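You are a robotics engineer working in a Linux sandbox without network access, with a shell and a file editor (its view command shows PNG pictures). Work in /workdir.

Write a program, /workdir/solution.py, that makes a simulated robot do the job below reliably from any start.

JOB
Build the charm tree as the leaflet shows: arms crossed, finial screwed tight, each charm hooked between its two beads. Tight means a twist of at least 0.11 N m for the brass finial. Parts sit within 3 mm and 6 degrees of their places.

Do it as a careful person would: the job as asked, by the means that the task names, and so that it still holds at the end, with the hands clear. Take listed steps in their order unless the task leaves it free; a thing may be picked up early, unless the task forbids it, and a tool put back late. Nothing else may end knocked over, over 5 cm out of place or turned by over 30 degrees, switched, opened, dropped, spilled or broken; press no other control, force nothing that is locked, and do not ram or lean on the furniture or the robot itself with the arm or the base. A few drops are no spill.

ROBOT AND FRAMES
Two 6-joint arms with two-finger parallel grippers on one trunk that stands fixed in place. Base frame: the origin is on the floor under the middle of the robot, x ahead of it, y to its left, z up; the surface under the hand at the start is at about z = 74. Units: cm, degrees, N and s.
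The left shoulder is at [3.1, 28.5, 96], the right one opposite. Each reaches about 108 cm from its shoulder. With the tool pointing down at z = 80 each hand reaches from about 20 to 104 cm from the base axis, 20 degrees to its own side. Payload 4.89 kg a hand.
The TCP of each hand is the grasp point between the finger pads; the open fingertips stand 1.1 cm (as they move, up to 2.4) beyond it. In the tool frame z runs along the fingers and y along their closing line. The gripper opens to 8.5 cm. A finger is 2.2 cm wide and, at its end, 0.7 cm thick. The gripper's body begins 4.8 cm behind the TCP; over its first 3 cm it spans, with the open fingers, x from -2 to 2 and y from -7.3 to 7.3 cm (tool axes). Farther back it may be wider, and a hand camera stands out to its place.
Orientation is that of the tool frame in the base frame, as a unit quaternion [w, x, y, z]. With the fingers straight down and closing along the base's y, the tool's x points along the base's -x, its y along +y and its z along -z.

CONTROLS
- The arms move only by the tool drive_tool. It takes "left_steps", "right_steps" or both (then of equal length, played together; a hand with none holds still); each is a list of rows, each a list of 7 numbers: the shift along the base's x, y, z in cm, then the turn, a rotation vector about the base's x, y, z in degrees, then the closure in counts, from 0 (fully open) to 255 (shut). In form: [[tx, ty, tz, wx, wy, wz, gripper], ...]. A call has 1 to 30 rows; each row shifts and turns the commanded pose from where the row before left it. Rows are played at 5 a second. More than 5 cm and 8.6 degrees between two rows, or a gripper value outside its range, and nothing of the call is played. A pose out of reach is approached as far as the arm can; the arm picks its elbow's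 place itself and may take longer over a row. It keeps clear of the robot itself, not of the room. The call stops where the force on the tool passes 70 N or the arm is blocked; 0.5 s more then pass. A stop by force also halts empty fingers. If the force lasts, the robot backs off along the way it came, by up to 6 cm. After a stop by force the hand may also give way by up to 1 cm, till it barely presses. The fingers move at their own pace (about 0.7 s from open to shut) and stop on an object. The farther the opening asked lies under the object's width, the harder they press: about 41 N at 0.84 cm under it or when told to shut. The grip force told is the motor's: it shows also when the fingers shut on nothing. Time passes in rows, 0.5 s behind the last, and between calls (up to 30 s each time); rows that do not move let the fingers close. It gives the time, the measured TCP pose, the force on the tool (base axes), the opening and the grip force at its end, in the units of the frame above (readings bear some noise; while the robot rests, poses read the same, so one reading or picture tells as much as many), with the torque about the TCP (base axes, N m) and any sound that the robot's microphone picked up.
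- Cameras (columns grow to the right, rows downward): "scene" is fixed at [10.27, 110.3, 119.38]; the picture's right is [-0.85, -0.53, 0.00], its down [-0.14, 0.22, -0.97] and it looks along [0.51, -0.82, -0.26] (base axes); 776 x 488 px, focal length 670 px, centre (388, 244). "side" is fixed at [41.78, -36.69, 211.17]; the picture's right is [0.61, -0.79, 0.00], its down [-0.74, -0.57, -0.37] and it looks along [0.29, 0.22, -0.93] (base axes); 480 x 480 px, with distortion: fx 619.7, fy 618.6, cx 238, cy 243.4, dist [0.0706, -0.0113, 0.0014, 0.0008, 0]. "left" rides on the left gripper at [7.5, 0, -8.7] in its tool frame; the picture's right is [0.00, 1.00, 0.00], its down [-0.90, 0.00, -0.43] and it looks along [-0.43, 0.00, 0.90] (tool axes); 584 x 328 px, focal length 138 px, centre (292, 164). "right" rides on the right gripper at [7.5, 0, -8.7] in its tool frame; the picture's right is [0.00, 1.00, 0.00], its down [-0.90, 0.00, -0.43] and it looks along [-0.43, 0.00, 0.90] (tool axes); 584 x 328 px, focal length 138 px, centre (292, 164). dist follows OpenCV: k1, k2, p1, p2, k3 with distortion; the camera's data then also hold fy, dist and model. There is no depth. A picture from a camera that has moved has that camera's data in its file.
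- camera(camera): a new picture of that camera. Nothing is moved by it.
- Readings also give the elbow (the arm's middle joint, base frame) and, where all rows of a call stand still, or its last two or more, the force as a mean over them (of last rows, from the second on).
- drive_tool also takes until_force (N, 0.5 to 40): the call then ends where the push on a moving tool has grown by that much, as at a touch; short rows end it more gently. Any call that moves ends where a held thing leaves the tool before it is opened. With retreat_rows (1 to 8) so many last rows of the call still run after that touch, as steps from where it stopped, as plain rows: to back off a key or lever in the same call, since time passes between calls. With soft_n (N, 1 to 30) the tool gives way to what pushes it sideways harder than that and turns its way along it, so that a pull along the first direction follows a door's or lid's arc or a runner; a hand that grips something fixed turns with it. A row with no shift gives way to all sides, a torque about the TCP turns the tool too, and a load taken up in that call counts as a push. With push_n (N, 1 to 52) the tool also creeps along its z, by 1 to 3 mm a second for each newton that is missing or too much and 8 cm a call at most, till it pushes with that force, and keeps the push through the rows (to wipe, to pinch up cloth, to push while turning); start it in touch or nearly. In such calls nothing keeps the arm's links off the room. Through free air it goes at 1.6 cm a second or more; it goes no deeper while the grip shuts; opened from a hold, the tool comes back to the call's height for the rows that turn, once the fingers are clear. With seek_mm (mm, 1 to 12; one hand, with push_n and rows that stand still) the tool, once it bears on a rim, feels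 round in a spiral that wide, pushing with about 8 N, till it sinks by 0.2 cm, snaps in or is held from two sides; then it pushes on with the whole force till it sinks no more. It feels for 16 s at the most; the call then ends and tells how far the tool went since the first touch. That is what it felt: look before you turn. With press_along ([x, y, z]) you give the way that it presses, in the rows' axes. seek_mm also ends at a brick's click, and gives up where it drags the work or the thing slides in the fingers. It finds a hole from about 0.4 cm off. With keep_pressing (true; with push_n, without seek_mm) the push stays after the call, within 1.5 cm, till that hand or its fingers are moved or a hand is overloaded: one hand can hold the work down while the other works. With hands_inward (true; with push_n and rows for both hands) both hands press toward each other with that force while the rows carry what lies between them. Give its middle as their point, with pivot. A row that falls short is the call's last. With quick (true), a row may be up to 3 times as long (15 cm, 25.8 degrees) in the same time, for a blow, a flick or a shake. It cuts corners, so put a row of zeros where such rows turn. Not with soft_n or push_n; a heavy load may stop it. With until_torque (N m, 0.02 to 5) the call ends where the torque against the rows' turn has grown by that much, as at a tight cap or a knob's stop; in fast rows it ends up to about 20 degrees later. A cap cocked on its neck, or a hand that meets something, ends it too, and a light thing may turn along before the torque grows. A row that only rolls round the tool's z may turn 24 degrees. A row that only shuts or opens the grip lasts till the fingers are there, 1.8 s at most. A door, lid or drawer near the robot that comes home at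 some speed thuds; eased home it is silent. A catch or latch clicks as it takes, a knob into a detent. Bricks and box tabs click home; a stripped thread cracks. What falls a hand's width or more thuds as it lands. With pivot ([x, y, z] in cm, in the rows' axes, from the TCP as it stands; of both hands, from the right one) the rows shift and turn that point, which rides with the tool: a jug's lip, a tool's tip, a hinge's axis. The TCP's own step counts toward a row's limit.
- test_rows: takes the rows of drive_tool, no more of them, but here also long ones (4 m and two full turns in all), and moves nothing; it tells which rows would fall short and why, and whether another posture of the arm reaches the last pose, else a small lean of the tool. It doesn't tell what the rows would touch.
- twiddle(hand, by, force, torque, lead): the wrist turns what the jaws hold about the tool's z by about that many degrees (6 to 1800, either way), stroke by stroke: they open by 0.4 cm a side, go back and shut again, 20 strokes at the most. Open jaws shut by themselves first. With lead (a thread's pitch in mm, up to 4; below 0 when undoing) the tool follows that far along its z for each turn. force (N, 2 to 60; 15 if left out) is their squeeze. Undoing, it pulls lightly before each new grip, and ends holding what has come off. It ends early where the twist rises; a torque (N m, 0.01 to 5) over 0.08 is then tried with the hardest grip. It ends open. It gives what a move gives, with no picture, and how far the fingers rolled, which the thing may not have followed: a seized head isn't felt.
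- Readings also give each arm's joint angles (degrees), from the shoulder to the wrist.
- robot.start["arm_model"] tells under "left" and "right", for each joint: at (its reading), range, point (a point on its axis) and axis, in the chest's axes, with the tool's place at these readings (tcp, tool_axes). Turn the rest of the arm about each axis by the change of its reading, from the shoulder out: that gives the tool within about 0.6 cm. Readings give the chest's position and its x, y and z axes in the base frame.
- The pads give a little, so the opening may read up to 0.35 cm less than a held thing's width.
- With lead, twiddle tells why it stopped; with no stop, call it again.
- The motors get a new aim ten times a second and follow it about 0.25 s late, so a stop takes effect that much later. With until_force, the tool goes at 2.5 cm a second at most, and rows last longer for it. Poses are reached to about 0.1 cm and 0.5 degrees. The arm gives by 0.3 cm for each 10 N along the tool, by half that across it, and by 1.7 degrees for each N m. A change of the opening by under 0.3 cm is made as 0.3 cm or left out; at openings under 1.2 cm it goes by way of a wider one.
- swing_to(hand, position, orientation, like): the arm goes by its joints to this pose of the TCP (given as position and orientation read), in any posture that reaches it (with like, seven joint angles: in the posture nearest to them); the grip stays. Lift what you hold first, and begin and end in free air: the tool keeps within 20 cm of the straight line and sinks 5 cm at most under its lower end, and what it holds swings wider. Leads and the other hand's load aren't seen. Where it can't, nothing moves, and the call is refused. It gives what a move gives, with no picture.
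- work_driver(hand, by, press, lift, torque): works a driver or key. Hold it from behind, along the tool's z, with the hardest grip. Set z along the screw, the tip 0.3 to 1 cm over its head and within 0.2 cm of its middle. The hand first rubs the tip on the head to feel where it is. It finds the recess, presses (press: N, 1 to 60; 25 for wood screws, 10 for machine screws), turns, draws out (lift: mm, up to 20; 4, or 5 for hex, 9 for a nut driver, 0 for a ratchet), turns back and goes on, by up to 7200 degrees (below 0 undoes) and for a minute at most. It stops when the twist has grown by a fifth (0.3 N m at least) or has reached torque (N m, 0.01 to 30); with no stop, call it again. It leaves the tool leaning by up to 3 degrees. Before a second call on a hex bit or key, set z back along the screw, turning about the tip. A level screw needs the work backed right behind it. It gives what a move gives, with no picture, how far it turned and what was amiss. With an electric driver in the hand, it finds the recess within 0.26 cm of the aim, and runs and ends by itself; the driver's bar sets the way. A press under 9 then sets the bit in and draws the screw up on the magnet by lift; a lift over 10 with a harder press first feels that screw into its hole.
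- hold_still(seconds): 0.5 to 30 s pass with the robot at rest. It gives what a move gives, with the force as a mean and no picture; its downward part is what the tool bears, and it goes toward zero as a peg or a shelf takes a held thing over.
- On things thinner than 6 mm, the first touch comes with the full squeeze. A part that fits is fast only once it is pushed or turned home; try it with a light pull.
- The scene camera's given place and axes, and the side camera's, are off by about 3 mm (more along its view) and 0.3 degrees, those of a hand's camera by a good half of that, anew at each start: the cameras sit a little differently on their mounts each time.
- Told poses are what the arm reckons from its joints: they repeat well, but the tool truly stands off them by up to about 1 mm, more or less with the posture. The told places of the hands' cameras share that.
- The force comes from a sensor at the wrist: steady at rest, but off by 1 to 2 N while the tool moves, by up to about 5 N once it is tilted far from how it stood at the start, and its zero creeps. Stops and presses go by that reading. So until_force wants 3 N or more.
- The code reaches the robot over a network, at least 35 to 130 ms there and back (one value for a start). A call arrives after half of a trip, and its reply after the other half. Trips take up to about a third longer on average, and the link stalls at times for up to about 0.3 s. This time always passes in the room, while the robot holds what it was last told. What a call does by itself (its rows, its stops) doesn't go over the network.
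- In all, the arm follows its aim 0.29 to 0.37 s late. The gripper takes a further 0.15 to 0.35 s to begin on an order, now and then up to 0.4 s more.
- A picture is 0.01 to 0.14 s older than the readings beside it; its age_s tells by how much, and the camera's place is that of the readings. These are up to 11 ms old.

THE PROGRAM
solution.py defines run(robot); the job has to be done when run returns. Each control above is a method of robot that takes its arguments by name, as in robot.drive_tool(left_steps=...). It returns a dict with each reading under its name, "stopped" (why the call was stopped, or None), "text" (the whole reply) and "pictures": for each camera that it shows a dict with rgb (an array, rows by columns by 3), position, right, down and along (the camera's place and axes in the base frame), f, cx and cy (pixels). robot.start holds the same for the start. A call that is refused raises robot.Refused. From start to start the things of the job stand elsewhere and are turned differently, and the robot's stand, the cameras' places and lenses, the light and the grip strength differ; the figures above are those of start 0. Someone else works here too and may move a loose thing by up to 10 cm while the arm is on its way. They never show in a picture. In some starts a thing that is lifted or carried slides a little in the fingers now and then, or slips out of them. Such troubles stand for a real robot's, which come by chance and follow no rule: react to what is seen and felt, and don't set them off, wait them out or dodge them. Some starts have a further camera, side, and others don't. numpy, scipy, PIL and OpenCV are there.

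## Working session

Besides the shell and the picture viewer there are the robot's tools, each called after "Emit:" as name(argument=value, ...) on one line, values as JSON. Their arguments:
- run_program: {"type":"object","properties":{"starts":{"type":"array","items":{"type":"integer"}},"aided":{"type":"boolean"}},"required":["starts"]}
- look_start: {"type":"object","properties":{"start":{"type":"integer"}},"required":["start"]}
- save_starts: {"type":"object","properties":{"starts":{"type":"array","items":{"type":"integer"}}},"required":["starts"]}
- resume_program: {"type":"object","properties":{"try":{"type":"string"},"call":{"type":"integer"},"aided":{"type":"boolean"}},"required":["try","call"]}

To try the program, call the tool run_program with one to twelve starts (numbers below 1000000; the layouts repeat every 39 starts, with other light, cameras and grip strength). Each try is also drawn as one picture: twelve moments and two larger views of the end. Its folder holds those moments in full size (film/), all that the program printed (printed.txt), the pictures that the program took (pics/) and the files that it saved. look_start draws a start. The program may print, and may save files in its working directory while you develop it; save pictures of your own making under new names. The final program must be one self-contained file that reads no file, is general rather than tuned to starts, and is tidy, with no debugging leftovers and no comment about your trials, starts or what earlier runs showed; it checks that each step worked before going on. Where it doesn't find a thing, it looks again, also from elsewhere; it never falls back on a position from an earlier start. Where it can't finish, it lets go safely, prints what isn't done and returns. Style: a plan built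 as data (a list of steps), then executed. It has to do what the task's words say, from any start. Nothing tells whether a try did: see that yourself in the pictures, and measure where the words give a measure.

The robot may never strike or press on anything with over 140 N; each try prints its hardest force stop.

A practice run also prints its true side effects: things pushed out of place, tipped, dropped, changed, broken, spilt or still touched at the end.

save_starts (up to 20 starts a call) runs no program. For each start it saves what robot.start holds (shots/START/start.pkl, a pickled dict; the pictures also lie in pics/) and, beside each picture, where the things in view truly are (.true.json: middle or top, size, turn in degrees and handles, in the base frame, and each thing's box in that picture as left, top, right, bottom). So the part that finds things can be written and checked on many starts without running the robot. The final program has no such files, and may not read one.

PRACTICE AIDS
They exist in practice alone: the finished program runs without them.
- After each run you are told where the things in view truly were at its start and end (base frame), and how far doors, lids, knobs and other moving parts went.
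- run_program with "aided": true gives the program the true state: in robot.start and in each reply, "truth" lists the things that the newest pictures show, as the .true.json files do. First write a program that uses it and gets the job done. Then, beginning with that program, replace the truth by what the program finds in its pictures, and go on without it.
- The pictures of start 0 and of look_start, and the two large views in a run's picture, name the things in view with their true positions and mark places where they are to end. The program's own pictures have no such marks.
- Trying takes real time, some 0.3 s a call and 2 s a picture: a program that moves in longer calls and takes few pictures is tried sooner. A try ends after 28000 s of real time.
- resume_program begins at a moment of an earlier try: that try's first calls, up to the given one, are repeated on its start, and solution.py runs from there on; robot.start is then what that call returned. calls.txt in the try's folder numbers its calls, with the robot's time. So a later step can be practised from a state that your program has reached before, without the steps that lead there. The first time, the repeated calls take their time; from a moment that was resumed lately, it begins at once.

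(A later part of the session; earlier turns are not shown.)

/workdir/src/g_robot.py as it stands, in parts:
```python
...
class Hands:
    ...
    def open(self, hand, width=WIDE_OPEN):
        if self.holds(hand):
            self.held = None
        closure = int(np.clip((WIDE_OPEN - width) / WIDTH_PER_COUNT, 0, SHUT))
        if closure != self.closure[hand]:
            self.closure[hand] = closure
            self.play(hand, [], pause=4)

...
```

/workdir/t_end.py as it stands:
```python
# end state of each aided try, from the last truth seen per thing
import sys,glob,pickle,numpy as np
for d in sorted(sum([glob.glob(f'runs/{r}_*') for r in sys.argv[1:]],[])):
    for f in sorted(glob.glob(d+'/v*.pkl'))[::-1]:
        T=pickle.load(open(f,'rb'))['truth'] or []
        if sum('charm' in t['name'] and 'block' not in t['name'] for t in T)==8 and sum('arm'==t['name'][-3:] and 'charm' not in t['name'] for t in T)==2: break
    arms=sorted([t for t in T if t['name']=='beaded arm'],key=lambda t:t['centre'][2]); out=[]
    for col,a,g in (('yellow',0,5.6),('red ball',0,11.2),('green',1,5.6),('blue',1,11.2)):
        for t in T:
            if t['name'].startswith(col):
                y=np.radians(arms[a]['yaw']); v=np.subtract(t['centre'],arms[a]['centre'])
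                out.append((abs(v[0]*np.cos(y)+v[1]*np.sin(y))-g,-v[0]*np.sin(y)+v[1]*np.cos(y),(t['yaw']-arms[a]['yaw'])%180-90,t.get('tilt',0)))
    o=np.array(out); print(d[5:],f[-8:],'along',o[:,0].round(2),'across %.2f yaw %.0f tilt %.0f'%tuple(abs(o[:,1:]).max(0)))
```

Emit:
run_program(starts=[4023,4026,4038,4044,4045,4019,4030,4041,4052,4027,4031,4035])

```text
start 4023: the program ran to its end; ended at 856 s after 315 calls; force stops 0; side effects: none; picture: runs/026_start4023/film.png
truly, at the start (base frame, cm): round black foot middle [77.7, 11.8, 75.8], turned -82.0 degrees; red mast middle [98.9, 23.5, 85.8], turned -112.0 degrees; beaded arm middle [80.8, 47.1, 74.7], turned -87.0 degrees; beaded arm middle [67.7, 38.8, 74.7], turned -77.0 degrees; red spacer middle [108.3, 38.6, 76.0], turned 30.0 degrees; yellow pouch charm middle [81.4, -4.9, 79.9], turned -60.0 degrees; yellow pouch charm middle [79.4, -15.3, 79.9], turned -60.0 degrees; red ball charm middle [69.3, -11.9, 79.9], turned -60.0 degrees; red ball charm middle [87.4, -1.3, 79.9], turned -60.0 degrees; green pouch charm middle [85.4, -11.8, 79.9], turned -60.0 degrees; green pouch charm middle [75.3, -8.4, 79.9], turned -60.0 degrees; blue ball charm middle [73.4, -18.8, 79.9], turned -60.0 degrees; blue ball charm middle [91.5, -8.2, 79.9], turned -60.0 degrees; brass finial middle [88.2, 35.2, 75.7], turned -66.0 degrees; charm block middle [80.4, -10.1, 75.5], turned -60.0 degrees
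truly, at the end (base frame, cm): round black foot middle [71.0, 10.5, 75.8], turned -45.0 degrees; red mast middle [71.0, 10.5, 86.8], turned -135.0 degrees; beaded arm middle [71.0, 10.5, 96.2], turned -135.0 degrees; beaded arm middle [71.0, 10.5, 90.8], turned -45.0 degrees; red spacer middle [70.9, 10.5, 93.5], turned -102.0 degrees; yellow pouch charm middle [75.1, 6.4, 85.9], turned 44.0 degrees; yellow pouch charm middle [67.0, 14.6, 85.9], turned 45.0 degrees; red ball charm middle [63.2, 18.6, 85.9], turned 46.0 degrees; red ball charm middle [78.7, 2.9, 85.9], turned 47.0 degrees; green pouch charm middle [67.1, 6.5, 91.3], turned -45.0 degrees; green pouch charm middle [75.0, 14.3, 91.3], turned -45.0 degrees; blue ball charm middle [63.0, 2.6, 91.3], turned -45.0 degrees; blue ball charm middle [78.8, 18.2, 91.3], turned -44.0 degrees; brass finial middle [71.0, 10.5, 98.6], turned -115.0 degrees
The charm tree is built.

start 4026: the program ran to its end; ended at 847 s after 321 calls; force stops 0; side effects: none; picture: runs/026_start4026/film.png
truly, at the start (base frame, cm): round black foot middle [90.9, 10.8, 75.8], turned -7.0 degrees; red mast middle [93.3, 29.4, 85.8], turned -119.0 degrees; beaded arm middle [74.5, 32.1, 74.7], turned -92.0 degrees; beaded arm middle [83.2, 37.2, 74.7], turned -84.0 degrees; red spacer middle [73.6, 8.5, 76.0], turned -49.0 degrees; yellow pouch charm middle [84.0, -6.9, 79.9], turned -97.0 degrees; yellow pouch charm middle [76.0, -13.9, 79.9], turned -97.0 degrees; red ball charm middle [70.1, -5.1, 79.9], turned -97.0 degrees; red ball charm middle [90.9, -7.8, 79.9], turned -97.0 degrees; green pouch charm middle [82.9, -14.8, 79.9], turned -97.0 degrees; green pouch charm middle [77.0,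 -6.0, 79.9], turned -97.0 degrees; blue ball charm middle [69.1, -13.0, 79.9], turned -97.0 degrees; blue ball charm middle [89.9, -15.7, 79.9], turned -97.0 degrees; brass finial middle [104.4, 45.0, 75.7], turned -107.0 degrees; charm block middle [80.0, -10.4, 75.5], turned -97.0 degrees
truly, at the end (base frame, cm): round black foot middle [83.3, 13.5, 75.8], turned 0.0 degrees; red mast middle [83.3, 13.5, 86.8], turned -89.0 degrees; beaded arm middle [83.3, 13.5, 96.2], turned -180.0 degrees; beaded arm middle [83.3, 13.5, 90.8], turned -90.0 degrees; red spacer middle [83.3, 13.5, 93.5], turned -49.0 degrees; yellow pouch charm middle [83.2, 7.8, 85.9], turned 0.0 degrees; yellow pouch charm middle [83.4, 19.1, 85.9], turned 1.0 degrees; red ball charm middle [83.4, 24.7, 85.9], turned 1.0 degrees; red ball charm middle [83.3, 2.4, 85.9], turned 1.0 degrees; green pouch charm middle [88.9, 13.4, 91.3], turned -90.0 degrees; green pouch charm middle [77.7, 13.4, 91.3], turned -90.0 degrees; blue ball charm middle [94.5, 13.4, 91.3], turned -89.0 degrees; blue ball charm middle [72.0, 13.3, 91.3], turned -90.0 degrees; brass finial middle [83.3, 13.5, 98.6], turned -173.0 degrees
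The charm tree is built.

start 4038: the program ran to its end; ended at 867 s after 313 calls; force stops 0; side effects: none; picture: runs/026_start4038/film.png
truly, at the start (base frame, cm): round black foot middle [81.1, 9.9, 75.8], turned -101.0 degrees; red mast middle [93.9, 29.8, 85.8], turned -100.0 degrees; beaded arm middle [71.4, 36.4, 74.7], turned -81.0 degrees; beaded arm middle [83.9, 37.2, 74.7], turned -82.0 degrees; red spacer middle [101.4, 15.8, 76.0], turned 63.0 degrees; yellow pouch charm middle [84.0, -8.3, 79.9], turned -75.0 degrees; yellow pouch charm middle [79.3, -17.8, 79.9], turned -75.0 degrees; red ball charm middle [70.5, -11.9, 79.9], turned -75.0 degrees; red ball charm middle [90.7, -6.4, 79.9], turned -75.0 degrees; green pouch charm middle [86.1, -16.0, 79.9], turned -75.0 degrees; green pouch charm middle [77.2, -10.1, 79.9], turned -75.0 degrees; blue ball charm middle [72.6, -19.7, 79.9], turned -75.0 degrees; blue ball charm middle [92.8, -14.1, 79.9], turned -75.0 degrees; brass finial middle [108.1, 30.8, 75.7], turned 113.0 degrees; mast block middle [93.9, 29.8, 75.3], turned -100.0 degrees
truly, at the end (base frame, cm): round black foot middle [72.9, 7.6, 75.8], turned -135.0 degrees; red mast middle [73.0, 7.6, 86.8], turned -135.0 degrees; beaded arm middle [73.0, 7.6, 90.8], turned -45.0 degrees; beaded arm middle [73.0, 7.6, 96.2], turned -135.0 degrees; red spacer middle [73.0, 7.6, 93.5], turned -12.0 degrees; yellow pouch charm middle [77.0, 3.6, 85.9], turned 45.0 degrees; yellow pouch charm middle [68.8, 11.8, 85.9], turned 45.0 degrees; red ball charm middle [65.2, 15.6, 85.9], turned 45.0 degrees; red ball charm middle [80.8, -0.4, 85.9], turned 44.0 degrees; green pouch charm middle [76.9, 11.5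, 91.3], turned -45.0 degrees; green pouch charm middle [69.1, 3.5, 91.3], turned -45.0 degrees; blue ball charm middle [64.8, -0.2, 91.3], turned -46.0 degrees; blue ball charm middle [80.8, 15.2, 91.3], turned -46.0 degrees; brass finial middle [73.0, 7.6, 98.6], turned -14.0 degrees
The charm tree is built.

start 4044: the program ran to its end; ended at 936 s after 358 calls; force stops 0; side effects: none; picture: runs/026_start4044/film.png
truly, at the start (base frame, cm): round black foot middle [84.4, 4.0, 75.8], turned 96.0 degrees; red mast middle [93.2, 23.9, 85.8], turned -61.0 degrees; beaded arm middle [69.1, 34.1, 74.7], turned 87.0 degrees; beaded arm middle [75.3, 26.4, 74.7], turned -96.0 degrees; red spacer middle [66.7, 10.3, 76.0], turned -33.0 degrees; yellow pouch charm middle [78.7, -12.4, 79.9], turned -84.0 degrees; yellow pouch charm middle [72.6, -21.1, 79.9], turned -84.0 degrees; red ball charm middle [64.7, -13.9, 79.9], turned -84.0 degrees; red ball charm middle [85.6, -11.6, 79.9], turned -84.0 degrees; green pouch charm middle [79.5, -20.3, 79.9], turned -84.0 degrees; green pouch charm middle [71.7, -13.1, 79.9], turned -84.0 degrees; blue ball charm middle [65.6, -21.8, 79.9], turned -84.0 degrees; blue ball charm middle [86.5, -19.6, 79.9], turned -84.0 degrees; brass finial middle [84.6, 27.8, 75.7], turned -117.0 degrees; charm block middle [75.6, -16.7, 75.5], turned -84.0 degrees
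truly, at the end (base frame, cm): round black foot middle [75.8, 1.5, 75.8], turned 90.0 degrees; red mast middle [75.8, 1.5, 86.8], turned -91.0 degrees; beaded arm middle [75.8, 1.5, 96.2], turned -1.0 degrees; beaded arm middle [75.9, 1.5, 90.8], turned -91.0 degrees; red spacer middle [75.8, 1.5, 93.5], turned -43.0 degrees; yellow pouch charm middle [75.6, -3.9, 85.9], turned 180.0 degrees; yellow pouch charm middle [76.0, 7.3, 85.9], turned 179.0 degrees; red ball charm middle [76.1, 12.9, 85.9], turned 179.0 degrees; red ball charm middle [75.6, -9.6, 85.9], turned -180.0 degrees; green pouch charm middle [81.5, 1.6, 91.3], turned 89.0 degrees; green pouch charm middle [70.1, 1.7, 91.3], turned 90.0 degrees; blue ball charm middle [87.1, 1.4, 91.3], turned 90.0 degrees; blue ball charm middle [64.7, 1.8, 91.3], turned 89.0 degrees; brass finial middle [75.8, 1.5, 98.6], turned -165.0 degrees
spacer: the spacer is not where it should be
The charm tree is built.

start 4045: the program ran to its end; ended at 905 s after 338 calls; force stops 0; side effects: none; picture: runs/026_start4045/film.png
truly, at the start (base frame, cm): round black foot middle [86.0, 2.4, 75.8], turned 16.0 degrees; red mast middle [90.4, 31.6, 85.8], turned -107.0 degrees; beaded arm middle [73.1, 35.7, 74.7], turned -88.0 degrees; beaded arm middle [79.6, 29.0, 74.7], turned -89.0 degrees; red spacer middle [71.4, 6.4, 76.0], turned 133.0 degrees; yellow pouch charm middle [85.9, -15.9, 79.9], turned -106.0 degrees; yellow pouch charm middle [76.9, -21.7, 79.9], turned -106.0 degrees; red ball charm middle [72.4, -12.0, 79.9], turned -106.0 degrees; red ball charm middle [92.6, -17.9, 79.9], turned -106.0 degrees; green pouch charm middle [83.7, -23.6, 79.9], turned -106.0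 degrees; green pouch charm middle [79.2, -14.0, 79.9], turned -106.0 degrees; blue ball charm middle [70.2, -19.7, 79.9], turned -106.0 degrees; blue ball charm middle [90.4, -25.5, 79.9], turned -106.0 degrees; brass finial middle [98.3, 33.5, 75.7], turned -85.0 degrees; mast block middle [90.4, 31.6, 75.3], turned -107.0 degrees; charm block middle [81.4, -18.8, 75.5], turned -106.0 degrees
truly, at the end (base frame, cm): round black foot middle [76.1, 1.5, 75.8], turned 45.0 degrees; red mast middle [76.1, 1.5, 86.8], turned -135.0 degrees; beaded arm middle [76.1, 1.4, 90.8], turned -45.0 degrees; beaded arm middle [76.1, 1.5, 96.2], turned -136.0 degrees; red spacer middle [76.1, 1.4, 93.5], turned 120.0 degrees; yellow pouch charm middle [80.2, -2.5, 85.9], turned 44.0 degrees; yellow pouch charm middle [72.2, 5.6, 85.9], turned 45.0 degrees; red ball charm middle [84.3, -6.5, 85.9], turned 44.0 degrees; red ball charm middle [68.3, 9.6, 85.9], turned 45.0 degrees; green pouch charm middle [72.2, -2.6, 91.3], turned -45.0 degrees; green pouch charm middle [80.0, 5.5, 91.3], turned -45.0 degrees; blue ball charm middle [83.9, 9.4, 91.3], turned -46.0 degrees; blue ball charm middle [68.1, -6.4, 91.3], turned -46.0 degrees; brass finial middle [76.1, 1.5, 98.6], turned -152.0 degrees
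The charm tree is built.

start 4019: the program ran to its end; ended at 1017 s after 394 calls; force stops 0; side effects: none; picture: runs/026_start4019/film.png
truly, at the start (base frame, cm): round black foot middle [79.0, -2.8, 75.8], turned -82.0 degrees; red mast middle [92.1, 13.5, 85.8], turned -113.0 degrees; beaded arm middle [67.8, 21.5, 74.7], turned 90.0 degrees; beaded arm middle [75.1, 26.6, 74.7], turned -87.0 degrees; red spacer middle [83.1, 20.0, 76.0], turned 144.0 degrees; yellow pouch charm middle [78.6, -18.7, 79.9], turned -98.0 degrees; yellow pouch charm middle [70.5, -25.6, 79.9], turned -98.0 degrees; red ball charm middle [64.7, -16.8, 79.9], turned -98.0 degrees; red ball charm middle [85.5, -19.6, 79.9], turned -98.0 degrees; green pouch charm middle [77.5, -26.6, 79.9], turned -98.0 degrees; green pouch charm middle [71.6, -17.7, 79.9], turned -98.0 degrees; blue ball charm middle [63.6, -24.7, 79.9], turned -98.0 degrees; blue ball charm middle [84.4, -27.5, 79.9], turned -98.0 degrees; brass finial middle [87.3, 27.4, 75.7], turned -84.0 degrees; charm block middle [74.5, -22.2, 75.5], turned -98.0 degrees; mast block middle [92.1, 13.5, 75.3], turned -113.0 degrees
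truly, at the end (base frame, cm): round black foot middle [75.5, -1.5, 75.8], turned -45.0 degrees; red mast middle [75.4, -1.5, 86.8], turned -134.0 degrees; beaded arm middle [75.4, -1.5, 96.2], turned 45.0 degrees; beaded arm middle [75.4, -1.5, 90.8], turned -45.0 degrees; red spacer middle [75.4, -1.5, 93.5], turned 125.0 degrees; yellow pouch charm middle [79.5, -5.4, 85.9], turned 45.0 degrees; yellow pouch charm middle [71.5, 2.6, 85.9], turned 45.0 degrees; red ball charm middle [67.4, 6.3, 85.9], turned 46.0 degrees; red ball charm middle [83.5, -9.2, 85.9], turned 45.0 degrees; green pouch charm middle [79.5, 2.4, 91.3], turned -45.0 degrees; green pouch charm middle [71.6, -5.6, 91.3], turned -44.0 degrees; blue ball charm middle [83.2, 6.3, 91.3], turned -45.0 degrees; blue ball charm middle [67.6, -9.6, 91.3], turned -44.0 degrees; brass finial middle [75.4, -1.5, 98.6], turned -151.0 degrees
foot: the foot is not where it should be
upper arm: the arm has slipped out
The charm tree is built.

start 4030: the program ran to its end; ended at 904 s after 325 calls; force stops 0; side effects: none; picture: runs/026_start4030/film.png
truly, at the start (base frame, cm): round black foot middle [82.9, -4.5, 75.8], turned -37.0 degrees; red mast middle [102.4, 14.6, 85.8], turned -73.0 degrees; beaded arm middle [73.5, 24.8, 74.7], turned -91.0 degrees; beaded arm middle [79.8, 25.1, 74.7], turned -87.0 degrees; red spacer middle [110.6, 23.9, 76.0], turned 37.0 degrees; yellow pouch charm middle [89.8, -25.2, 79.9], turned -86.0 degrees; yellow pouch charm middle [83.4, -33.6, 79.9], turned -86.0 degrees; red ball charm middle [75.8, -26.2, 79.9], turned -86.0 degrees; red ball charm middle [96.8, -24.6, 79.9], turned -86.0 degrees; green pouch charm middle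 [90.4, -33.1, 79.9], turned -86.0 degrees; green pouch charm middle [82.8, -25.7, 79.9], turned -86.0 degrees; blue ball charm middle [76.4, -34.1, 79.9], turned -86.0 degrees; blue ball charm middle [97.3, -32.6, 79.9], turned -86.0 degrees; brass finial middle [93.4, 21.0, 75.7], turned -57.0 degrees; charm block middle [86.6, -29.4, 75.5], turned -86.0 degrees
truly, at the end (base frame, cm): round black foot middle [73.3, -7.6, 75.8], turned -44.0 degrees; red mast middle [73.3, -7.6, 86.8], turned -134.0 degrees; beaded arm middle [73.3, -7.6, 96.2], turned -135.0 degrees; beaded arm middle [73.3, -7.5, 90.8], turned -44.0 degrees; red spacer middle [73.3, -7.6, 93.5], turned -49.0 degrees; yellow pouch charm middle [77.2, -11.5, 85.9], turned 45.0 degrees; yellow pouch charm middle [69.3, -3.5, 85.9], turned 46.0 degrees; red ball charm middle [65.4, 0.3, 85.9], turned 46.0 degrees; red ball charm middle [81.3, -15.4, 85.9], turned 46.0 degrees; green pouch charm middle [77.3, -3.8, 91.3], turned -45.0 degrees; green pouch charm middle [69.3, -11.7, 91.3], turned -45.0 degrees; blue ball charm middle [65.3, -15.4, 91.3], turned -45.0 degrees; blue ball charm middle [81.2, 0.1, 91.3], turned -45.0 degrees; brass finial middle [73.3, -7.6, 98.6], turned -123.0 degrees
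The charm tree is built.

start 4041: the program ran to its end; ended at 928 s after 346 calls; force stops 0; side effects: none; picture: runs/026_start4041/film.png
truly, at the start (base frame, cm): round black foot middle [86.0, 0.0, 75.8], turned -81.0 degrees; red mast middle [107.4, 11.3, 85.8], turned -69.0 degrees; beaded arm middle [73.0, 33.7, 74.7], turned -83.0 degrees; beaded arm middle [81.4, 31.8, 74.7], turned -91.0 degrees; red spacer middle [92.0, 20.0, 76.0], turned -90.0 degrees; yellow pouch charm middle [87.8, -17.0, 79.9], turned -95.0 degrees; yellow pouch charm middle [80.1, -24.3, 79.9], turned -95.0 degrees; red ball charm middle [73.8, -15.7, 79.9], turned -95.0 degrees; red ball charm middle [94.8, -17.6, 79.9], turned -95.0 degrees; green pouch charm middle [87.1, -24.9, 79.9], turned -95.0 degrees; green pouch charm middle [80.8, -16.3, 79.9], turned -95.0 degrees; blue ball charm middle [73.1, -23.7, 79.9], turned -95.0 degrees; blue ball charm middle [94.0, -25.6, 79.9], turned -95.0 degrees; brass finial middle [91.0, 37.1, 75.7], turned -63.0 degrees; charm block middle [83.9, -20.6, 75.5], turned -95.0 degrees
truly, at the end (base frame, cm): round black foot middle [75.8, -0.1, 75.8], turned -135.0 degrees; red mast middle [75.8, -0.1, 86.8], turned -135.0 degrees; beaded arm middle [75.8, -0.1, 90.8], turned -45.0 degrees; beaded arm middle [75.8, -0.1, 96.2], turned -135.0 degrees; red spacer middle [75.7, -0.1, 93.5], turned -107.0 degrees; yellow pouch charm middle [80.0, -4.1, 85.9], turned 45.0 degrees; yellow pouch charm middle [71.9, 4.0, 85.9], turned 45.0 degrees; red ball charm middle [68.0, 7.9, 85.9], turned 45.0 degrees; red ball charm middle [83.9, -7.9, 85.9], turned 45.0 degrees; green pouch charm middle [71.9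, -4.2, 91.3], turned -45.0 degrees; green pouch charm middle [79.9, 3.8, 91.3], turned -45.0 degrees; blue ball charm middle [67.9, -8.2, 91.3], turned -45.0 degrees; blue ball charm middle [83.7, 7.6, 91.3], turned -45.0 degrees; brass finial middle [75.8, -0.1, 98.6], turned -127.0 degrees
lower arm: the arm has slipped out
The charm tree is built.

start 4052: the program ran to its end; ended at 796 s after 311 calls; force stops 0; side effects: none; picture: runs/026_start4052/film.png
truly, at the start (base frame, cm): round black foot middle [80.8, 5.5, 75.8], turned -83.0 degrees; red mast middle [95.5, 21.0, 85.8], turned -56.0 degrees; beaded arm middle [66.3, 20.0, 74.7], turned -91.0 degrees; beaded arm middle [72.1, 30.9, 74.7], turned -94.0 degrees; red spacer middle [83.7, 29.4, 76.0], turned 93.0 degrees; yellow pouch charm middle [80.4, -13.8, 79.9], turned -61.0 degrees; yellow pouch charm middle [78.1, -24.2, 79.9], turned -61.0 degrees; red ball charm middle [68.1, -20.6, 79.9], turned -61.0 degrees; red ball charm middle [86.5, -10.4, 79.9], turned -61.0 degrees; green pouch charm middle [84.3, -20.8, 79.9], turned -61.0 degrees; green pouch charm middle [74.2, -17.2, 79.9], turned -61.0 degrees; blue ball charm middle [72.0, -27.6, 79.9], turned -61.0 degrees; blue ball charm middle [90.4, -17.4, 79.9], turned -61.0 degrees; brass finial middle [82.8, 24.3, 75.7], turned 116.0 degrees; charm block middle [79.2, -19.0, 75.5], turned -61.0 degrees
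truly, at the end (base frame, cm): round black foot middle [78.4, 3.1, 75.8], turned -45.0 degrees; red mast middle [78.4, 3.1, 86.8], turned -45.0 degrees; beaded arm middle [78.4, 3.1, 90.8], turned -45.0 degrees; beaded arm middle [78.4, 3.1, 96.2], turned -135.0 degrees; red spacer middle [78.5, 3.1, 93.5], turned 31.0 degrees; yellow pouch charm middle [82.5, -0.8, 85.9], turned 45.0 degrees; yellow pouch charm middle [74.6, 7.2, 85.9], turned 45.0 degrees; red ball charm middle [86.3, -4.8, 85.9], turned 45.0 degrees; red ball charm middle [70.5, 11.3, 85.9], turned 44.0 degrees; green pouch charm middle [82.5, 6.9, 91.3], turned -45.0 degrees; green pouch charm middle [74.6, -0.9, 91.3], turned -45.0 degrees; blue ball charm middle [70.5, -4.9, 91.3], turned -45.0 degrees; blue ball charm middle [86.5, 10.9, 91.3], turned -45.0 degrees; brass finial middle [78.4, 3.1, 98.6], turned 60.0 degrees
The charm tree is built.

start 4027: the program ran to its end; ended at 870 s after 309 calls; force stops 0; side effects: none; picture: runs/026_start4027/film.png
truly, at the start (base frame, cm): round black foot middle [86.2, -1.8, 75.8], turned 123.0 degrees; red mast middle [103.6, 7.3, 85.8], turned -87.0 degrees; beaded arm middle [75.8, 24.2, 74.7], turned -86.0 degrees; beaded arm middle [81.9, 26.4, 74.7], turned -93.0 degrees; red spacer middle [95.7, 35.7, 76.0], turned 35.0 degrees; yellow pouch charm middle [90.1, -22.9, 79.9], turned -73.0 degrees; yellow pouch charm middle [85.7, -32.6, 79.9], turned -73.0 degrees; red ball charm middle [76.7, -27.0, 79.9], turned -73.0 degrees; red ball charm middle [96.8, -20.8, 79.9], turned -73.0 degrees; green pouch charm middle [92.4, -30.5, 79.9], turned -73.0 degrees; green pouch charm middle [83.4, -24.9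, 79.9], turned -73.0 degrees; blue ball charm middle [79.0, -34.6, 79.9], turned -73.0 degrees; blue ball charm middle [99.1, -28.5, 79.9], turned -73.0 degrees; brass finial middle [96.2, 24.3, 75.7], turned -72.0 degrees; charm block middle [87.9, -27.7, 75.5], turned -73.0 degrees
truly, at the end (base frame, cm): round black foot middle [78.0, -5.8, 75.8], turned 90.0 degrees; red mast middle [78.1, -5.8, 86.8], turned -89.0 degrees; beaded arm middle [78.0, -5.8, 96.2], turned -180.0 degrees; beaded arm middle [78.0, -5.8, 90.8], turned -89.0 degrees; red spacer middle [78.0, -5.8, 93.5], turned -27.0 degrees; yellow pouch charm middle [78.1, -11.4, 85.9], turned 1.0 degrees; yellow pouch charm middle [77.8, -0.3, 85.9], turned 1.0 degrees; red ball charm middle [78.1, 5.4, 85.9], turned 1.0 degrees; red ball charm middle [78.0, -17.0, 85.9], turned 0.0 degrees; green pouch charm middle [83.6, -5.9, 91.3], turned -90.0 degrees; green pouch charm middle [72.4, -6.0, 91.3], turned -90.0 degrees; blue ball charm middle [66.8, -6.0, 91.3], turned -90.0 degrees; blue ball charm middle [89.0, -5.9, 91.3], turned -90.0 degrees; brass finial middle [78.1, -5.8, 98.6], turned -147.0 degrees
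The charm tree is built.

start 4031: the program ran to its end; ended at 890 s after 317 calls; force stops 0; side effects: none; picture: runs/026_start4031/film.png
truly, at the start (base frame, cm): round black foot middle [76.1, 9.1, 75.8], turned 91.0 degrees; red mast middle [92.9, 36.9, 85.8], turned -103.0 degrees; beaded arm middle [72.2, 41.4, 74.7], turned -106.0 degrees; beaded arm middle [83.6, 42.3, 74.7], turned -80.0 degrees; red spacer middle [99.4, 16.9, 76.0], turned 16.0 degrees; yellow pouch charm middle [83.0, -8.9, 79.9], turned -93.0 degrees; yellow pouch charm middle [75.6, -16.5, 79.9], turned -93.0 degrees; red ball charm middle [69.0, -8.2, 79.9], turned -93.0 degrees; red ball charm middle [90.0, -9.2, 79.9], turned -93.0 degrees; green pouch charm middle [82.6, -16.9, 79.9], turned -93.0 degrees; green pouch charm middle [76.0, -8.5, 79.9], turned -93.0 degrees; blue ball charm middle [68.6, -16.2, 79.9], turned -93.0 degrees; blue ball charm middle [89.6, -17.2, 79.9], turned -93.0 degrees; brass finial middle [104.5, 38.3, 75.7], turned -113.0 degrees; charm block middle [79.3, -12.7, 75.5], turned -93.0 degrees; mast block middle [92.9, 36.9, 75.3], turned -103.0 degrees
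truly, at the end (base frame, cm): round black foot middle [72.9, 8.9, 75.8], turned 135.0 degrees; red mast middle [72.9, 9.0, 86.8], turned -135.0 degrees; beaded arm middle [72.9, 9.0, 96.2], turned -135.0 degrees; beaded arm middle [72.9, 8.9, 90.8], turned -45.0 degrees; red spacer middle [72.9, 9.0, 93.5], turned 22.0 degrees; yellow pouch charm middle [76.8, 4.8, 85.9], turned 45.0 degrees; yellow pouch charm middle [69.0, 13.0, 85.9], turned 45.0 degrees; red ball charm middle [65.1, 16.9, 85.9], turned 46.0 degrees; red ball charm middle [80.8, 0.9, 85.9], turned 46.0 degrees; green pouch charm middle [68.8, 5.1, 91.3], turned -45.0 degrees; green pouch charm middle [76.9, 12.9, 91.3], turned -45.0 degrees; blue ball charm middle [80.9, 16.8, 91.3], turned -45.0 degrees; blue ball charm middle [65.1, 0.9, 91.3], turned -45.0 degrees; brass finial middle [72.9, 9.0, 98.6], turned 124.0 degrees
The charm tree is built.

start 4035: the program ran to its end; ended at 862 s after 313 calls; force stops 0; side effects: none; picture: runs/026_start4035/film.png
truly, at the start (base frame, cm): round black foot middle [70.3, 7.6, 75.8], turned -175.0 degrees; red mast middle [97.6, 18.1, 85.8], turned -111.0 degrees; beaded arm middle [67.6, 36.9, 74.7], turned -96.0 degrees; beaded arm middle [75.2, 32.7, 74.7], turned -94.0 degrees; red spacer middle [89.9, 33.7, 76.0], turned 6.0 degrees; yellow pouch charm middle [82.4, -5.7, 79.9], turned -94.0 degrees; yellow pouch charm middle [74.9, -13.3, 79.9], turned -94.0 degrees; red ball charm middle [68.4, -4.8, 79.9], turned -94.0 degrees; red ball charm middle [89.4, -6.2, 79.9], turned -94.0 degrees; green pouch charm middle [81.9, -13.7, 79.9], turned -94.0 degrees; green pouch charm middle [75.4, -5.3, 79.9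], turned -94.0 degrees; blue ball charm middle [67.9, -12.8, 79.9], turned -94.0 degrees; blue ball charm middle [88.9, -14.2, 79.9], turned -94.0 degrees; brass finial middle [96.9, 41.4, 75.7], turned -73.0 degrees; charm block middle [78.6, -9.5, 75.5], turned -94.0 degrees
truly, at the end (base frame, cm): round black foot middle [68.0, 9.0, 75.8], turned -135.0 degrees; red mast middle [68.0, 9.0, 86.8], turned -135.0 degrees; beaded arm middle [68.0, 9.0, 96.2], turned -136.0 degrees; beaded arm middle [67.9, 9.0, 90.8], turned -46.0 degrees; red spacer middle [67.9, 9.0, 93.5], turned -8.0 degrees; yellow pouch charm middle [72.0, 5.1, 85.9], turned 45.0 degrees; yellow pouch charm middle [63.9, 13.0, 85.9], turned 44.0 degrees; red ball charm middle [60.2, 16.8, 85.9], turned 44.0 degrees; red ball charm middle [75.7, 0.9, 85.9], turned 45.0 degrees; green pouch charm middle [64.1, 5.0, 91.3], turned -45.0 degrees; green pouch charm middle [72.0, 13.1, 91.3], turned -46.0 degrees; blue ball charm middle [60.1, 1.1, 91.3], turned -45.0 degrees; blue ball charm middle [76.0, 16.7, 91.3], turned -46.0 degrees; brass finial middle [68.0, 9.0, 98.6], turned 150.0 degrees
The charm tree is built.
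```

```bash
cd /workdir; sort -n v/mc_D0.txt v/mc_D1.txt | grep -v "bad 0"; python3 t_end.py 019 021 2>&1 | cut -c1-200; cat runs/026_start4023/calls.txt | tail -5; python3 - <<'EOF'
import json,glob
print(open(glob.glob('/workdir/shots/0/pics/*side*.true.json')[0]).read()[:2500])
EOF
```

```text
9 edge 64.0 [ 83.7  13.5 -90. ] 39s cost 29 bad 1 {'flip first red charm': 1}
21 edge 64.0 [ 76.2   9.  -90. ] 40s cost 30 bad 5 {'flip first yellow charm': 5}
27 edge 59.0 [75.7  1.5 90. ] 113s cost 26 bad 1 {'none second yellow charm': 1}
019_start141 v112.pkl along [ 0.13 -0.01  0.19 -0.02 -0.16  0.06 -0.03 -0.03] across 0.14 yaw 1 tilt 2
019_start158 v113.pkl along [-0.01 -0.08  0.11 -0.03 -0.08 -0.15 -0.02 -0.09] across 0.28 yaw 0 tilt 3
019_start161 v099.pkl along [ 0.06  0.06  0.04 -0.1  -0.01  0.06  0.05  0.04] across 0.18 yaw 0 tilt 3
019_start162 v099.pkl along [ 0.1 -0.1 -0.1 -0.1  0.  -0.1  0.  -0.2] across 0.20 yaw 1 tilt 3
019_start163 v099.pkl along [ 0.13 -0.01  0.04 -0.03  0.2  -0.01 -0.1   0.11] across 0.21 yaw 0 tilt 3
019_start167 v099.pkl along [-0.01  0.06  0.11  0.04  0.06 -0.01 -0.03  0.04] across 0.28 yaw 0 tilt 3
019_start168 v099.pkl along [ 0.13 -0.09 -0.17  0.11 -0.01  0.06 -0.03 -0.1 ] across 0.21 yaw 1 tilt 2
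019_start169 v099.pkl along [-0.08  0.06  0.04  0.04  0.13 -0.08 -0.03 -0.1 ] across 0.21 yaw 1 tilt 2
019_start170 v101.pkl along [-0.16  0.2   0.33 -0.24  0.13 -0.08  0.12 -0.09] across 0.17 yaw 1 tilt 3
019_start189 v137.pkl along [ 0.1  0.   0.  -0.1  0.1 -0.1  0.   0. ] across 0.20 yaw 0 tilt 2
019_start190 v112.pkl along [ 0.06 -0.08 -0.03 -0.1   0.06  0.06 -0.1   0.18] across 0.21 yaw 1 tilt 3
021_start196 v108.pkl along [ 0.13 -0.01 -0.1   0.18  0.06 -0.08 -0.03 -0.1 ] across 0.21 yaw 1 tilt 3
021_start204 v128.pkl along [ 0.3 -0.2 -0.2 -0.   0.2  0.  -0.2 -0.1] across 0.20 yaw 4 tilt 2
021_start205 v111.pkl along [ 0.1  0.  -0.1  0.  -0.1  0.1  0.1 -0.2] across 0.30 yaw 1 tilt 2
021_start211 v099.pkl along [ 0.06  0.06 -0.1   0.11  0.06 -0.01  0.11  0.04] across 0.21 yaw 1 tilt 3
021_start212 v099.pkl along [ 0.06  0.06 -0.1   0.04  0.06  0.06  0.04 -0.1 ] across 0.21 yaw 1 tilt 3
021_start213 v118.pkl along [-0.01  0.13  0.04 -0.09 -0.02  0.06 -0.03 -0.03] across 0.17 yaw 1 tilt 2
021_start214 v099.pkl along [ 0.06 -0.08 -0.03  0.04  0.06  0.13 -0.03  0.11] across 0.14 yaw 0 tilt 2
021_start215 v107.pkl along [ 0.13 -0.08 -0.1   0.04  0.05 -0.08  0.11 -0.02] across 0.34 yaw 1 tilt 3
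021_start217 v099.pkl along [ 0.13 -0.16 -0.03  0.11 -0.01 -0.08 -0.02 -0.02] across 0.28 yaw 1 tilt 3
021_start218 v113.pkl along [-0.02 -0.08 -0.09 -0.03  0.06 -0.16 -0.24  0.11] across 0.20 yaw 1 tilt 2
021_start220 v099.pkl along [ 0.13  0.06 -0.03  0.11  0.06  0.06 -0.02 -0.17] across 0.14 yaw 1 tilt 2
021_start221 v099.pkl along [-0.02  0.13  0.12 -0.1  -0.01 -0.01 -0.03 -0.02] across 0.26 yaw 1 tilt 3
311 844.1 s camera
312 846.6 s drive_tool
313 846.7 s camera
314 851.6 s drive_tool
315 855.5 s drive_tool
{"time_s": 0.0, "things": [{"name": "round black foot", "centre": [82.2, -1.1, 75.8], "size": [14.4, 14.4, 3.6], "yaw": -90.0, "tilt": 0, "foot_top_z": [74.0, 77.6], "box": [192, 216, 253, 273]}, {"name": "red mast", "centre": [87.4, 13.2, 85.8], "size": [2.0, 2.0, 22.3], "yaw": -62.0, "tilt": 0, "foot_top_z": [74.7, 97.0], "box": [180, 148, 193, 196]}, {"name": "beaded arm", "centre": [69.3, 27.1, 74.7], "size": [25.2, 2.6, 1.4], "yaw": -95.0, "tilt": 0, "foot_top_z": [74.0, 75.4], "box": [72, 196, 134, 252]}, {"name": "beaded arm", "centre": [84.3, 32.4, 74.7], "size": [25.2, 2.6, 1.4], "yaw": -104.0, "tilt": 0, "foot_top_z": [74.0, 75.4], "box": [92, 127, 152, 199]}, {"name": "red spacer", "centre": [78.8, 12.2, 76.0], "size": [2.5, 2.4, 4.0], "yaw": 34.0, "tilt": 0, "foot_top_z": [74.0, 78.0], "box": [163, 214, 176, 228]}, {"name": "yellow pouch charm", "centre": [78.1, -14.2, 79.9], "size": [4.0, 4.0, 11.0], "yaw": -83.0, "tilt": 0, "foot_top_z": [74.4, 85.4], "box": [248, 272, 266, 293]}, {"name": "yellow pouch charm", "centre": [72.1, -23.0, 79.9], "size": [4.0, 4.0, 11.0], "yaw": -83.0, "tilt": 0, "foot_top_z": [74.4, 85.4], "box": [263, 318, 282, 337]}, {"name": "red ball charm", "centre": [64.2, -15.8, 79.9], "size": [3.8, 3.8, 11.0], "yaw": -83.0, "tilt":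 0, "foot_top_z": [74.4, 85.4], "box": [215, 327, 234, 345]}, {"name": "red ball charm", "centre": [85.1, -13.3, 79.9], "size": [3.8, 3.8, 11.0], "yaw": -83.0, "tilt": 0, "foot_top_z": [74.4, 85.4], "box": [264, 246, 281, 267]}, {"name": "green pouch charm", "centre": [79.1, -22.1, 79.9], "size": [4.0, 4.0, 11.0], "yaw": -83.0, "tilt": 0, "foot_top_z": [74.4, 85.4], "box": [279, 290, 297, 311]}, {"name": "green pouch charm", "centre": [71.2, -15.0, 79.9], "size": [4.0, 4.0, 11.0], "yaw": -83.0, "tilt": 0, "foot_top_z": [74.4, 85.4], "box": [232, 299, 250, 319]}, {"name": "blue ball charm", "centre": [65.2, -23.8, 79.9], "size": [3.8, 3.8, 11.0], "yaw": -83.0, "tilt": 0, "foot_top_z": [74.4, 85.4], "box": [248, 346, 266, 364]}, {"name": "blue ball charm", "centre": [86.0, -21.3, 79.9], "size": [3.8, 3.8, 11.0], "yaw": -83.0, "tilt": 0, "foot_top_z": [74.4, 85.4], "box": [295, 264, 312, 284]}, {"name": "brass finial", "centre": [103.8, 29.1, 75.7], "size": [3.0, 3.0, 3.4], "yaw": -91.0, "tilt": 0, "foot_top_z": [74.0, 77.4], "box": [176, 109, 188, 121]}, {"name": "mast block", "centre": [87.4, 13.2, 75.3], "size": [7.0, 7.0, 2.6], "yaw": -62.0, "tilt": 0, "foot_top_z": [74.0, 76.6], "box": [172, 1
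```

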